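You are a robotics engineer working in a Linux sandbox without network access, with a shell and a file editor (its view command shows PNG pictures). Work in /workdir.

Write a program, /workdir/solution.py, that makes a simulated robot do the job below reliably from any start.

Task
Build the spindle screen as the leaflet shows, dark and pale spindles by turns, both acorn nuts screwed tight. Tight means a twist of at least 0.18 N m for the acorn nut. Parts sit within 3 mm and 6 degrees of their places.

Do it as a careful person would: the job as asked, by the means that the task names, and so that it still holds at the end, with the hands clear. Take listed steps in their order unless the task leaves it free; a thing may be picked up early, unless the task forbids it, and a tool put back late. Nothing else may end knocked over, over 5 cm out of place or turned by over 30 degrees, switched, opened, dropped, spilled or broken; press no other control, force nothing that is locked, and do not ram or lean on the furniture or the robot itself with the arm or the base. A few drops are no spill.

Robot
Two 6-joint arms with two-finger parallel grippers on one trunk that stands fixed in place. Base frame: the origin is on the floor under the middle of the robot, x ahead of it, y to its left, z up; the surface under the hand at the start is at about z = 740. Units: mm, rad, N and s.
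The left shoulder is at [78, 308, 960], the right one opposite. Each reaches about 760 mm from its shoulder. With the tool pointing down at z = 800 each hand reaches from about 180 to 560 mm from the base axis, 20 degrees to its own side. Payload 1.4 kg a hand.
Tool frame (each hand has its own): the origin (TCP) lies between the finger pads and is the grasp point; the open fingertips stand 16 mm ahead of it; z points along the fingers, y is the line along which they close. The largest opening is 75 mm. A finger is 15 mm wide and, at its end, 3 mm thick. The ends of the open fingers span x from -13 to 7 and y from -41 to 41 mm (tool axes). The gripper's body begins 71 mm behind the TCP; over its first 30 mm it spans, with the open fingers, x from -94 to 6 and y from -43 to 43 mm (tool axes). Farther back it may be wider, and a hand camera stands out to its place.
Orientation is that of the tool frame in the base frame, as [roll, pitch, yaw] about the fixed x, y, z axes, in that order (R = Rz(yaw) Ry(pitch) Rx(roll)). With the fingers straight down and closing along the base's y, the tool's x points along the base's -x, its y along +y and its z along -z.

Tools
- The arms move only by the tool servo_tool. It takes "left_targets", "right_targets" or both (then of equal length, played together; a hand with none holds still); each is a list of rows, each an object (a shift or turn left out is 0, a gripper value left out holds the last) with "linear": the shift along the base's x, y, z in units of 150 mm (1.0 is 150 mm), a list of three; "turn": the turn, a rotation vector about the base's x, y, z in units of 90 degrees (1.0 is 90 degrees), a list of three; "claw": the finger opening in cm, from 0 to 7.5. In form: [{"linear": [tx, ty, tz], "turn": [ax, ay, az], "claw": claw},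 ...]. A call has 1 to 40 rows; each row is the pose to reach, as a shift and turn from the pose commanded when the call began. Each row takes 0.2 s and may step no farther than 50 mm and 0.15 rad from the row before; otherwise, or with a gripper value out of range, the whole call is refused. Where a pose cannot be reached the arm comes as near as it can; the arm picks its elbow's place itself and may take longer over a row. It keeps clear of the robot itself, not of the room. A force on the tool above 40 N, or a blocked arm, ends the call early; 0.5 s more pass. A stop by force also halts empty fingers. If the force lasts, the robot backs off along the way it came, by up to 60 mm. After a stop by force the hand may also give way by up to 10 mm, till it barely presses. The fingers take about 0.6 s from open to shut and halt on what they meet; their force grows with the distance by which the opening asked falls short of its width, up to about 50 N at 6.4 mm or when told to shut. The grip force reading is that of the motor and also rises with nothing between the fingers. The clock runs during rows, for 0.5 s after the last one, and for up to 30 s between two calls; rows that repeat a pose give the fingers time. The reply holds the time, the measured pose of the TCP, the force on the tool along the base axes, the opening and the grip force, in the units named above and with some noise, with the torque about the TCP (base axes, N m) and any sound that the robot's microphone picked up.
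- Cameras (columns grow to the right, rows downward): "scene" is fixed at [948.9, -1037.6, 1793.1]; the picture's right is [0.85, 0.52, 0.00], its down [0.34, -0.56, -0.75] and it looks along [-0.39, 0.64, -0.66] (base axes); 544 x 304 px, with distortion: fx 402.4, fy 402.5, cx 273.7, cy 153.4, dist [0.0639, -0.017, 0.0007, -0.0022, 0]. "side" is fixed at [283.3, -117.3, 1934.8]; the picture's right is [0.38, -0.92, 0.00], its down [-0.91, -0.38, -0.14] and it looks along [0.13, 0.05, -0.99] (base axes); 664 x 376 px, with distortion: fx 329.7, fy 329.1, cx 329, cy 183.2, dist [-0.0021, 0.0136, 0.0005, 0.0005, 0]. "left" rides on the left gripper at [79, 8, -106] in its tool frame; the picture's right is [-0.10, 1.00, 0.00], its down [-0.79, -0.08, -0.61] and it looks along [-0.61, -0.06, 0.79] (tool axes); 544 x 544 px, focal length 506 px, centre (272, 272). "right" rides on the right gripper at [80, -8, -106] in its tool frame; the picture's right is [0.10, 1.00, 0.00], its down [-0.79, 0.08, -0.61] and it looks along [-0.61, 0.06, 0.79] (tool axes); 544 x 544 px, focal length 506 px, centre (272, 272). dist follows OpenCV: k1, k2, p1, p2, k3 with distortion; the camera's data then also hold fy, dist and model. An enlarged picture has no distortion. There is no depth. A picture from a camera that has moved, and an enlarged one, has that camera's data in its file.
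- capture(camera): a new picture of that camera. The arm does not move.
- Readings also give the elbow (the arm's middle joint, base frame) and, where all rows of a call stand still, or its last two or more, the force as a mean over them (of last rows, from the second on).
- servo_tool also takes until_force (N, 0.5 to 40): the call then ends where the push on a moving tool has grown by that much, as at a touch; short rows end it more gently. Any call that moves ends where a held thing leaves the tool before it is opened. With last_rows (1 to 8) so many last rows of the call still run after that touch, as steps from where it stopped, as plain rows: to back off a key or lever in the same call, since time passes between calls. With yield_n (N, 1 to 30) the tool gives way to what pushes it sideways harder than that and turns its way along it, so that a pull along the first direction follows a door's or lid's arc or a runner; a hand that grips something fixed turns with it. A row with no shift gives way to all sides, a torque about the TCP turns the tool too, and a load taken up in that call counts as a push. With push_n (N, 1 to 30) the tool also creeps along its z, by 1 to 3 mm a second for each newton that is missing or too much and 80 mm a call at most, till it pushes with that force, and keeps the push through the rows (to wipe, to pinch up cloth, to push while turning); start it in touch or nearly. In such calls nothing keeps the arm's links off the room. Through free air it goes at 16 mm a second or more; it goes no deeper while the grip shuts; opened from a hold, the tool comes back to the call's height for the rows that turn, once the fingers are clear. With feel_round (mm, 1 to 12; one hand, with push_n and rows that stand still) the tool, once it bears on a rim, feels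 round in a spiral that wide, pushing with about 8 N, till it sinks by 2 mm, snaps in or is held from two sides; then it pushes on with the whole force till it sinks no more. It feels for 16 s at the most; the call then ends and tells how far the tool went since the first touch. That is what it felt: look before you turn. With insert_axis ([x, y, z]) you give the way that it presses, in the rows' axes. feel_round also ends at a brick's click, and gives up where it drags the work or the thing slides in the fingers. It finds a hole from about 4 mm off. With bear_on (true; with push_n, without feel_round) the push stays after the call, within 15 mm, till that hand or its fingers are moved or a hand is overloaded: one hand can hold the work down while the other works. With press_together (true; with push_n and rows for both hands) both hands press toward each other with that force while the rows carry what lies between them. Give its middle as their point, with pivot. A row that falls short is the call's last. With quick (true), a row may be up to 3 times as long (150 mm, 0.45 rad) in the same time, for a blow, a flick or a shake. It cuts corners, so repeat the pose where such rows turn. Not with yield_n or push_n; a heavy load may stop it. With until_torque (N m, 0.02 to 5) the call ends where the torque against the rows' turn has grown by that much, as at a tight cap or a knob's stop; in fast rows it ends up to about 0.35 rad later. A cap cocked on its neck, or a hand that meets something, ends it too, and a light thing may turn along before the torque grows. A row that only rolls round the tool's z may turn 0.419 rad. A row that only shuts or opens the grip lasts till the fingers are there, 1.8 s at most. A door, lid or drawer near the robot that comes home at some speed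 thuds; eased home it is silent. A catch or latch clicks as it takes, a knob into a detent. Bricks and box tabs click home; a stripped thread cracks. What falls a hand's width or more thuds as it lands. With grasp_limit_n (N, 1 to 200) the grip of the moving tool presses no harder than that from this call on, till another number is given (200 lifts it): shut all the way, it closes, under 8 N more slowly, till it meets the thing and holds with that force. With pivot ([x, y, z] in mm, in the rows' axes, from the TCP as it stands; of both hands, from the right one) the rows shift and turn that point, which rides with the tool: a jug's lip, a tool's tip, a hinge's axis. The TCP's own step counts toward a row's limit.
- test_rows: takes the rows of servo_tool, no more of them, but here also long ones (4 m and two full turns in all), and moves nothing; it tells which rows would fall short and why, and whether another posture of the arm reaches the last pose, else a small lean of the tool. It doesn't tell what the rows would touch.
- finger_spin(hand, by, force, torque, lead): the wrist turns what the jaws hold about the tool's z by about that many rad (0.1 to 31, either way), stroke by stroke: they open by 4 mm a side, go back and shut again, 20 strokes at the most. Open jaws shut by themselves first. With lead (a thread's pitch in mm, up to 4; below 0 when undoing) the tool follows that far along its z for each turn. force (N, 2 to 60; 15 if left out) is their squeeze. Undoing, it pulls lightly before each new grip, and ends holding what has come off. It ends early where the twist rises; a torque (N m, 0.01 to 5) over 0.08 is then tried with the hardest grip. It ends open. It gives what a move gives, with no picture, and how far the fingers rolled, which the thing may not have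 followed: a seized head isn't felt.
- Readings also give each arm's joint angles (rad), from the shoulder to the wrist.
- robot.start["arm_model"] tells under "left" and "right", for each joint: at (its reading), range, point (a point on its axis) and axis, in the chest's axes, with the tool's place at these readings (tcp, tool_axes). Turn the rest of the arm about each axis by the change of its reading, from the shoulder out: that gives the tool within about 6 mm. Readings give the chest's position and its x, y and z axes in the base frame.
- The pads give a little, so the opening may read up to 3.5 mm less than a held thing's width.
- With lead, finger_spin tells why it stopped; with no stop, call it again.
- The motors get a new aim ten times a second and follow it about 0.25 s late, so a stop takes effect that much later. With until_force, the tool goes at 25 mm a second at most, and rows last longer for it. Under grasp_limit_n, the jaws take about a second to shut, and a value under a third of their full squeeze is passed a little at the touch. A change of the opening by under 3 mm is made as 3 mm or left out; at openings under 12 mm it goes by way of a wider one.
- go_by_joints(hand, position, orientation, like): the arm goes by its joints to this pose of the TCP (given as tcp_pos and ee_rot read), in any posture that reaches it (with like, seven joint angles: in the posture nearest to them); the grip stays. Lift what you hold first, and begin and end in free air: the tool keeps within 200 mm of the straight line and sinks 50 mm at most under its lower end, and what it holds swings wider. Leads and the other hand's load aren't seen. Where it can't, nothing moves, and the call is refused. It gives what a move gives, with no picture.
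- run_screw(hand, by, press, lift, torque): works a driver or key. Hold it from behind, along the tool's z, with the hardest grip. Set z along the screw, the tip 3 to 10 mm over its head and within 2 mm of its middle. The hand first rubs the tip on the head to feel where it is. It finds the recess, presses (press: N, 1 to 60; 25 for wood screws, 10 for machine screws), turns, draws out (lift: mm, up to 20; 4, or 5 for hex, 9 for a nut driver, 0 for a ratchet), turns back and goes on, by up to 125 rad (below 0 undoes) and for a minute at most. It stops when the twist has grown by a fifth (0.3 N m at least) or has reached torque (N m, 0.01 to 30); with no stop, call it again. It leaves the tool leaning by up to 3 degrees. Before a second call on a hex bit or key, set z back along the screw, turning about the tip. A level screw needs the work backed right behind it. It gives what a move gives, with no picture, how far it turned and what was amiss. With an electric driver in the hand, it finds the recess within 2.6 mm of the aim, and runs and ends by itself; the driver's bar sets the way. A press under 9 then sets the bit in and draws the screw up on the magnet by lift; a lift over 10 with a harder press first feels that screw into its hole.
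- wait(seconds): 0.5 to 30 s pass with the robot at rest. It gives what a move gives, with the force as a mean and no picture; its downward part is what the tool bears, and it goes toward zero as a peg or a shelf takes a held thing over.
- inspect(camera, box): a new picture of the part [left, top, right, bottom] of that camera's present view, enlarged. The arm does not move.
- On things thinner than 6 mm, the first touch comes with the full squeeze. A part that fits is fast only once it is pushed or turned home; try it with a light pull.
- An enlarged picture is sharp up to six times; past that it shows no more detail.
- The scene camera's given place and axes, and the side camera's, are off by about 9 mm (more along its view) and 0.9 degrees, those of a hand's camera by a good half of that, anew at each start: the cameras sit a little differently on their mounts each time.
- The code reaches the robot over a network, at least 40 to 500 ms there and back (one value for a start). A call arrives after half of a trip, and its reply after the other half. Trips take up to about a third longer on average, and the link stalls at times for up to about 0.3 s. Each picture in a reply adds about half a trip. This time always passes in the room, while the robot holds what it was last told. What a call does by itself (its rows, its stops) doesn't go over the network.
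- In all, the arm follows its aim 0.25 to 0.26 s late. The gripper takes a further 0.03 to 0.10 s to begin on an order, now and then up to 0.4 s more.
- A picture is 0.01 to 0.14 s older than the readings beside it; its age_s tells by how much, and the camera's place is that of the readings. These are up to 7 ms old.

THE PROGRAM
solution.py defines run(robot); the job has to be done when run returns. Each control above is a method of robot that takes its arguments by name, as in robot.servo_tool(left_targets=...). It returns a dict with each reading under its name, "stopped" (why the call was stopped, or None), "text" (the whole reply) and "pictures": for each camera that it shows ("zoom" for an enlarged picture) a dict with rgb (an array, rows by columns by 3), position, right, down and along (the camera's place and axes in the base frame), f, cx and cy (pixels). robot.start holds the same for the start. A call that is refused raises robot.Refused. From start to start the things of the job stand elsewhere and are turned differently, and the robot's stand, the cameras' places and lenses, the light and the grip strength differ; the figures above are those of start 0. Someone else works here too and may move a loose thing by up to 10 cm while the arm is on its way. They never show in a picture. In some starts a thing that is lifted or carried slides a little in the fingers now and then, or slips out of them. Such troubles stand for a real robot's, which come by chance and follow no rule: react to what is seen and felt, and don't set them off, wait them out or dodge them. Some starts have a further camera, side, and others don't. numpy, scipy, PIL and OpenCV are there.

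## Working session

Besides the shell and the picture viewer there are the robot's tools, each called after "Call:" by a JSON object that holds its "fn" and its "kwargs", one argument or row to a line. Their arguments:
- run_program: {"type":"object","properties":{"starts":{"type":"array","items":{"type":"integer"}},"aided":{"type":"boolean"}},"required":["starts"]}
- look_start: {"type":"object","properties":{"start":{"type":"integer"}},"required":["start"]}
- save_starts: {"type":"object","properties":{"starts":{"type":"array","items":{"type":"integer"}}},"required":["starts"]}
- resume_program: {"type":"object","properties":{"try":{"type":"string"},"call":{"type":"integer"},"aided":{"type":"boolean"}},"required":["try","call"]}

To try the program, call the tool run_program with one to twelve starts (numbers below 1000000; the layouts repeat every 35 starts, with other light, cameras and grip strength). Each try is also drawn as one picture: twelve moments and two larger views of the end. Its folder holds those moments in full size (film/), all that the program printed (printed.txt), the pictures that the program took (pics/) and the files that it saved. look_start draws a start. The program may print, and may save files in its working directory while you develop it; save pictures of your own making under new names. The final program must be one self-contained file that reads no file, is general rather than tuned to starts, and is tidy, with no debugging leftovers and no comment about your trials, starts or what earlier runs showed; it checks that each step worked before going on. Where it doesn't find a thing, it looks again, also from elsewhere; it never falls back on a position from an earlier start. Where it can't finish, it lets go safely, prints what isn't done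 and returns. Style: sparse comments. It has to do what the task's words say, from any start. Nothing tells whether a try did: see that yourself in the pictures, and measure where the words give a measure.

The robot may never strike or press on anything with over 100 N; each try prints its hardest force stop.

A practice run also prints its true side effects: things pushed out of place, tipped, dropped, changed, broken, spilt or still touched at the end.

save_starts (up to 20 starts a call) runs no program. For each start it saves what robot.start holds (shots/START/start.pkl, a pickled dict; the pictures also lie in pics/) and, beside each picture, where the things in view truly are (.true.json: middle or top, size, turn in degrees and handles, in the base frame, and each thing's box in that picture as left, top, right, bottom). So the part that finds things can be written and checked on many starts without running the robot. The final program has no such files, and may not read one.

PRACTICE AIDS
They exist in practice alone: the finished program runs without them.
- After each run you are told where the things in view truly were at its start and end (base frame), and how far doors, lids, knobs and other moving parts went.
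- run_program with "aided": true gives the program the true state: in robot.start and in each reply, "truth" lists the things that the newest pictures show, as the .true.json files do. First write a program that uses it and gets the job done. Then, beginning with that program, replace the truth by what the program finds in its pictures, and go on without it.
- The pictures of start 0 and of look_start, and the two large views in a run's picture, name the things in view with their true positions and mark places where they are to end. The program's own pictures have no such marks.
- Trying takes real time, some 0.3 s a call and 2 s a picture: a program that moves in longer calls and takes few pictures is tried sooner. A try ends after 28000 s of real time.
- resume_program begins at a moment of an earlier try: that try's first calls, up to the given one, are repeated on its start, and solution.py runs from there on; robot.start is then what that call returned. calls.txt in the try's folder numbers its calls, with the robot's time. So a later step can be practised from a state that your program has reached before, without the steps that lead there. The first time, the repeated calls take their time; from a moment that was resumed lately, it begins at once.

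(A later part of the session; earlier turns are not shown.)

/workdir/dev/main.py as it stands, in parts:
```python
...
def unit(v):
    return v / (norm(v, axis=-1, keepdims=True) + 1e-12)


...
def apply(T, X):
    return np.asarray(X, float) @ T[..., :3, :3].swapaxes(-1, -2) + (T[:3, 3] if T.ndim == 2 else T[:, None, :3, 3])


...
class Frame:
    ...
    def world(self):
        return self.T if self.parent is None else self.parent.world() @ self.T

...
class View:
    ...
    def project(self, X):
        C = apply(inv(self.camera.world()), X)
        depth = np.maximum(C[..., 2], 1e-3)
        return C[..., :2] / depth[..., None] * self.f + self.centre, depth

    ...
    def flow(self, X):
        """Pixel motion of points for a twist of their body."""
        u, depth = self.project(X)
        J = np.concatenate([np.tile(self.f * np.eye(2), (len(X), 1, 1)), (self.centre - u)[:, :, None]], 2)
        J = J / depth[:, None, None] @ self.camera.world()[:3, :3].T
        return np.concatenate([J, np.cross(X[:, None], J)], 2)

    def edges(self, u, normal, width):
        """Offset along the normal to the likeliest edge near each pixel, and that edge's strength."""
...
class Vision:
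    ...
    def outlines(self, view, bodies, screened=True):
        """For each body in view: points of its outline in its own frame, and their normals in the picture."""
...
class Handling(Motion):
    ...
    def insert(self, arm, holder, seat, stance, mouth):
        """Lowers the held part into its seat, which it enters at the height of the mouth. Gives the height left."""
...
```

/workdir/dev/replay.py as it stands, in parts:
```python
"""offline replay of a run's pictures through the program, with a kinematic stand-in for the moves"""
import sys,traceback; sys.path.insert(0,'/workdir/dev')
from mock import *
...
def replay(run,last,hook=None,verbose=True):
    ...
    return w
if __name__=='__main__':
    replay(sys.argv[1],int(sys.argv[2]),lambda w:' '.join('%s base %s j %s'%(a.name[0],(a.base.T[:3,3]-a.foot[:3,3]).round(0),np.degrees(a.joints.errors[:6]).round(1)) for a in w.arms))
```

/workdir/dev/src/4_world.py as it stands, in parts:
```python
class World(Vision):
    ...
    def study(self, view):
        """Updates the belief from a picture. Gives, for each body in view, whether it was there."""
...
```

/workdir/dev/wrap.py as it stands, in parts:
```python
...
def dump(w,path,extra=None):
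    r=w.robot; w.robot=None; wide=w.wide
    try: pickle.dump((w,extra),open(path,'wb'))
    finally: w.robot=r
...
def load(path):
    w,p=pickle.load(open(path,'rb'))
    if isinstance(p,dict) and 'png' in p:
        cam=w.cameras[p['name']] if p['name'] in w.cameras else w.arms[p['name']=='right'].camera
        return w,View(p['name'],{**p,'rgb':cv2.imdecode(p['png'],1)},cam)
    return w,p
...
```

View /tmp/m.png

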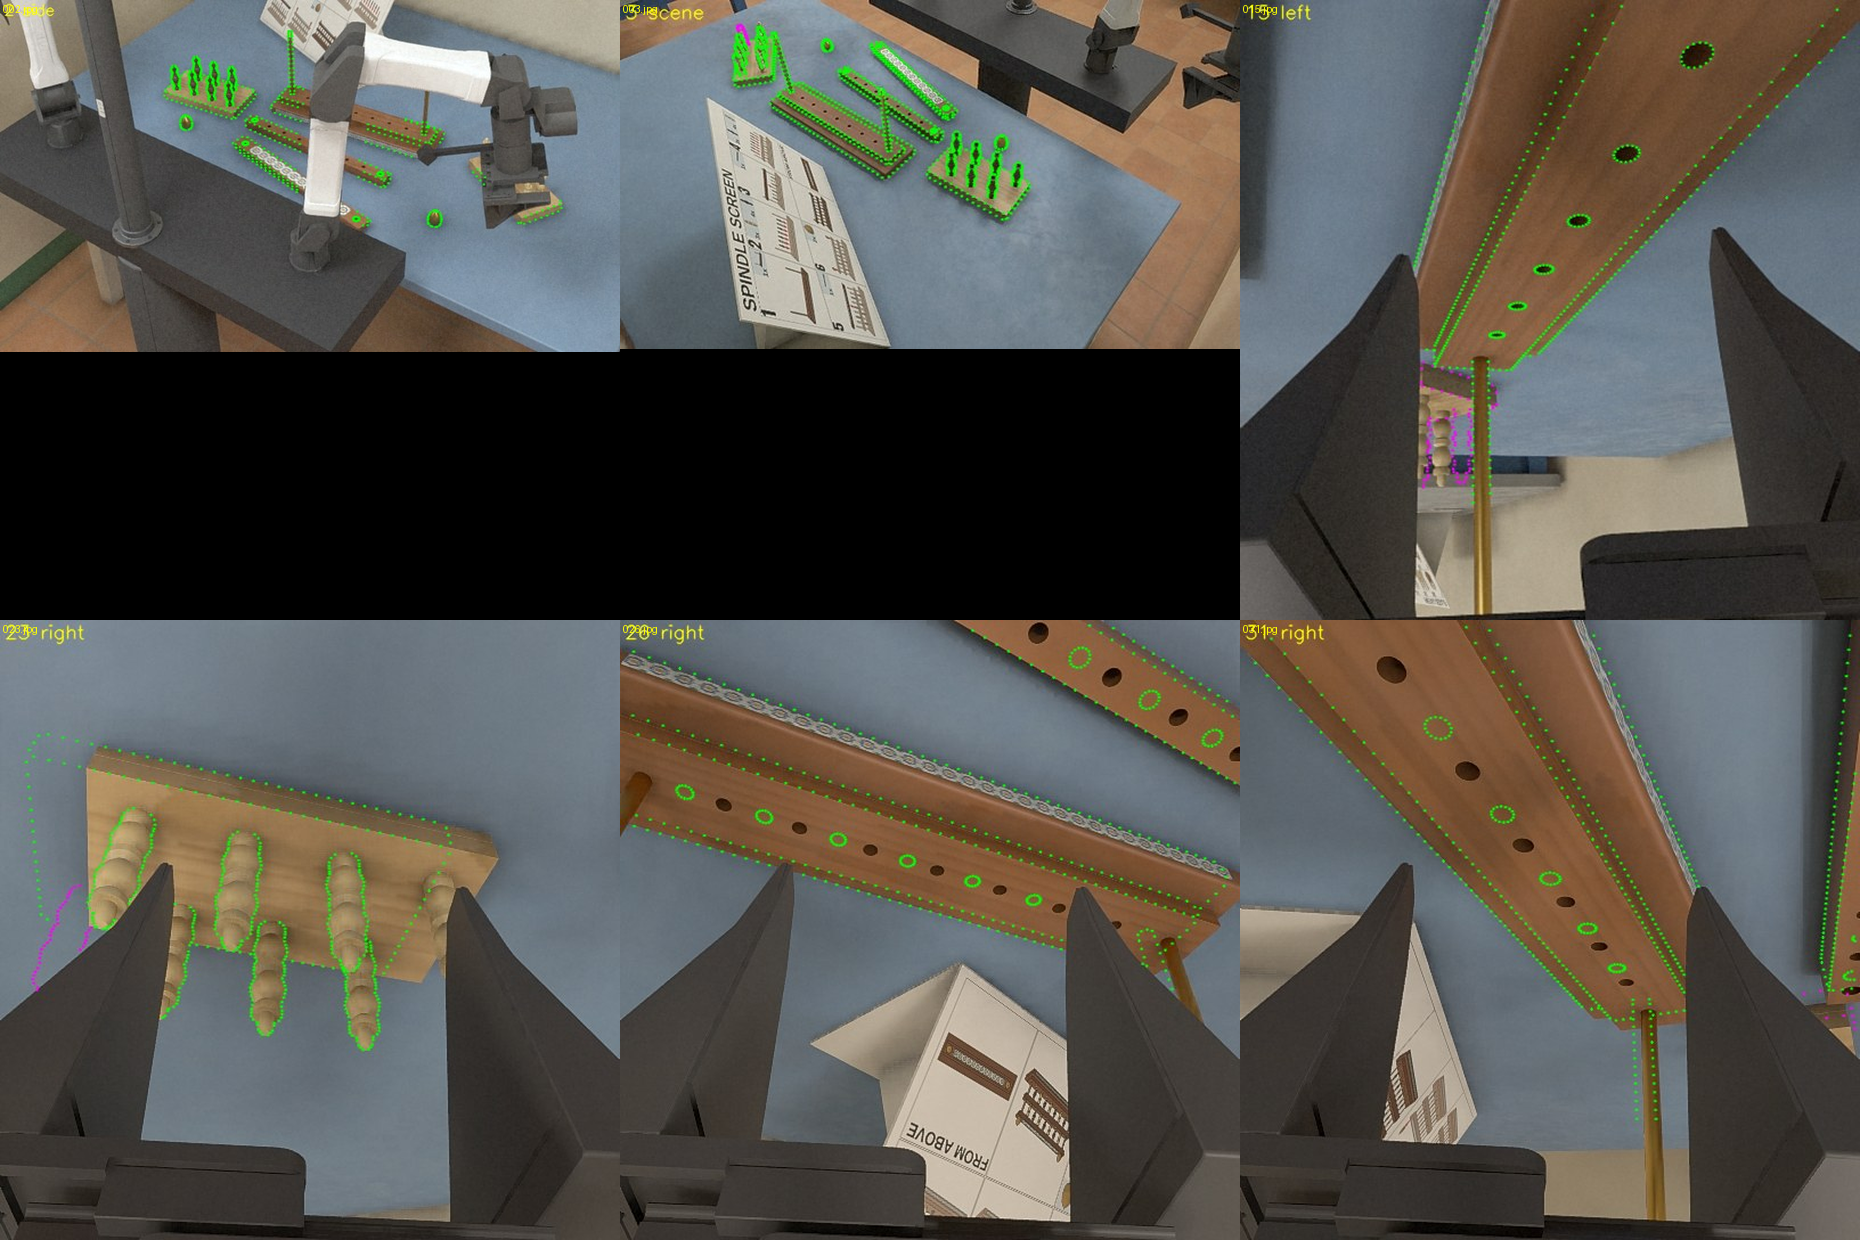

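```bash
cd /workdir; nproc; free -g | head -2
cp -r dev/src dev/src_036; ls runs/035_start*/ov/*.pkl | wc -l; grep -n "match\[body\] = " dev/src/*.py; grep -n "def doubt" -A8 dev/src/*.py
cat > /tmp/along.py <<'E'
import sys; sys.path.insert(0,'/workdir/dev')
from wrap import *
M.note=lambda *a:None
def scores(w,view):
    out=[]
    for body,(local,normal) in w.outlines(view,w.loose[:5]).items():
        X=apply(body.world(),local); u,depth=view.project(X); rough=np.hypot(0.8,0.12*view.f/depth)
        offset,strength=view.edges(u,normal,np.hypot(1,0.5*rough)); good=(np.abs(offset)<rough)*np.clip(strength/0.015-0.4,0,1)
        F=view.flow(X)[:,:,:3]@body.world()[:3,0]; k=np.abs((unit(F)*normal).sum(1))>0.5
        out.append((body.name,body.parent is None,len(X),good.mean(),k.sum(),good[k].mean() if k.any() else 1,np.median(depth)))
    return out
def one(f):
    try:
        w,view=load(f)
        for b in w.bodies: b.__dict__.setdefault('dropped',False)
        w.study(view); return [(f,view.name)+r for r in scores(w,view)]
    except Exception as e: print(f,repr(e)); return []
if __name__=='__main__':
    from multiprocessing import Pool
    fs=sorted(glob.glob('/workdir/runs/035_start*/ov/*.pkl'))
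    with Pool(int(sys.argv[1])) as p: R=sum(p.map(one,fs,8),[])
    pickle.dump(R,open('/tmp/along.pkl','wb')); print(len(R))
E
python - <<'E'
import sys; sys.path.insert(0,'/tmp')
from along import *
for n in (7,10,12,15,23,26,29,31,43,45):
    w,view=pickle.load(open('/tmp/rp/%03d.pkl'%n,'rb')); w.study(view)
    print(n,[(r[0],r[2],round(r[3],2),int(r[4]),round(float(r[5]),2)) for r in scores(w,view)])
E
```

```text
2
               total        used        free      shared  buff/cache   available
Mem:               3           0           3           0           0           3
2122
dev/src/3_vision.py:222:                match[body] = np.mean((np.abs(offset) < rough) * np.clip(strength / 0.015 - 0.4, 0, 1)), len(X)
dev/src/1_base.py:338:    def doubt(self, other, point):
dev/src/1_base.py-339-        """Largest standard deviation of one of this frame's points, relative to another frame."""
dev/src/1_base.py-340-        A = self.twists() - other.twists()
dev/src/1_base.py-341-        A = A[:3] + np.cross(A[3:].T, apply(self.world(), point)).T
dev/src/1_base.py-342-        return np.sqrt(np.linalg.eigvalsh(A @ self.belief.P @ A.T)[-1])
dev/src/1_base.py-343-
dev/src/1_base.py-344-
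dev/src/1_base.py-345-class Body(Frame):
dev/src/1_base.py-346-    def __init__(self, belief, name, solids, rims=(), patches=(), on_side=None):
7 [('plinth', 12, np.float32(0.83), 1, 1.0), ('pierced rail', 24, np.float32(1.0), 15, 1.0), ('dark rack', 119, np.float32(0.99), 34, 0.97)]
10 [('plinth', 359, np.float32(0.91), 103, 1.0), ('pierced rail', 135, np.float32(1.0), 45, 1.0), ('pale rack', 11, np.float32(1.0), 0, 1.0)]
12 [('inlaid rail', 102, np.float32(0.97), 12, 0.92)]
15 [('plinth', 417, np.float32(0.9), 119, 0.97), ('pale rack', 22, np.float32(0.77), 14, 0.71)]
23 [('pale rack', 114, np.float32(0.63), 38, 0.12)]
26 [('plinth', 347, np.float32(0.41), 86, 0.1), ('pierced rail', 103, np.float32(0.54), 32, 0.01)]
29 [('pierced rail', 48, np.float32(1.0), 0, 1.0), ('inlaid rail', 64, np.float32(0.57), 0, 1.0)]
31 [('plinth', 364, np.float32(0.44), 97, 0.14), ('pierced rail', 99, np.float32(0.83), 13, 0.09), ('dark rack', 9, np.float32(0.13), 4, 0.05)]
43 [('pierced rail', 82, np.float32(1.0), 17, 1.0), ('inlaid rail', 103, np.float32(0.97), 0, 1.0)]
45 [('pierced rail', 26, np.float32(1.0), 0, 1.0), ('inlaid rail', 97, np.float32(1.0), 0, 1.0)]
```

```bash
cd /workdir; ls; ls dev dev/src; wc -l dev/src/*.py solution.py
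```

```text
dev
pics
runs
shots
solution.py
start0
tools_mont.py
dev:
__pycache__
basic.py
build.sh
calib.py
calib2.py
clean.py
clean_028.py
clean_030.py
clean_036.py
final.py
findstat.py
full.py
geo.py
kin.py
lay.pkl
main.py
mock.py
ov.py
replay.py
show.py
src
src_030
src_036
stats.py
t_1305.py
t_miss.py
t_side.py
t_side2.py
util.py
wrap.py

dev/src:
1_base.py
2_arm.py
3_vision.py
4_world.py
5_motion.py
6_job.py
   440 dev/src/1_base.py
   183 dev/src/2_arm.py
   316 dev/src/3_vision.py
   202 dev/src/4_world.py
   298 dev/src/5_motion.py
   916 dev/src/6_job.py
  2248 solution.py
  4603 total
```

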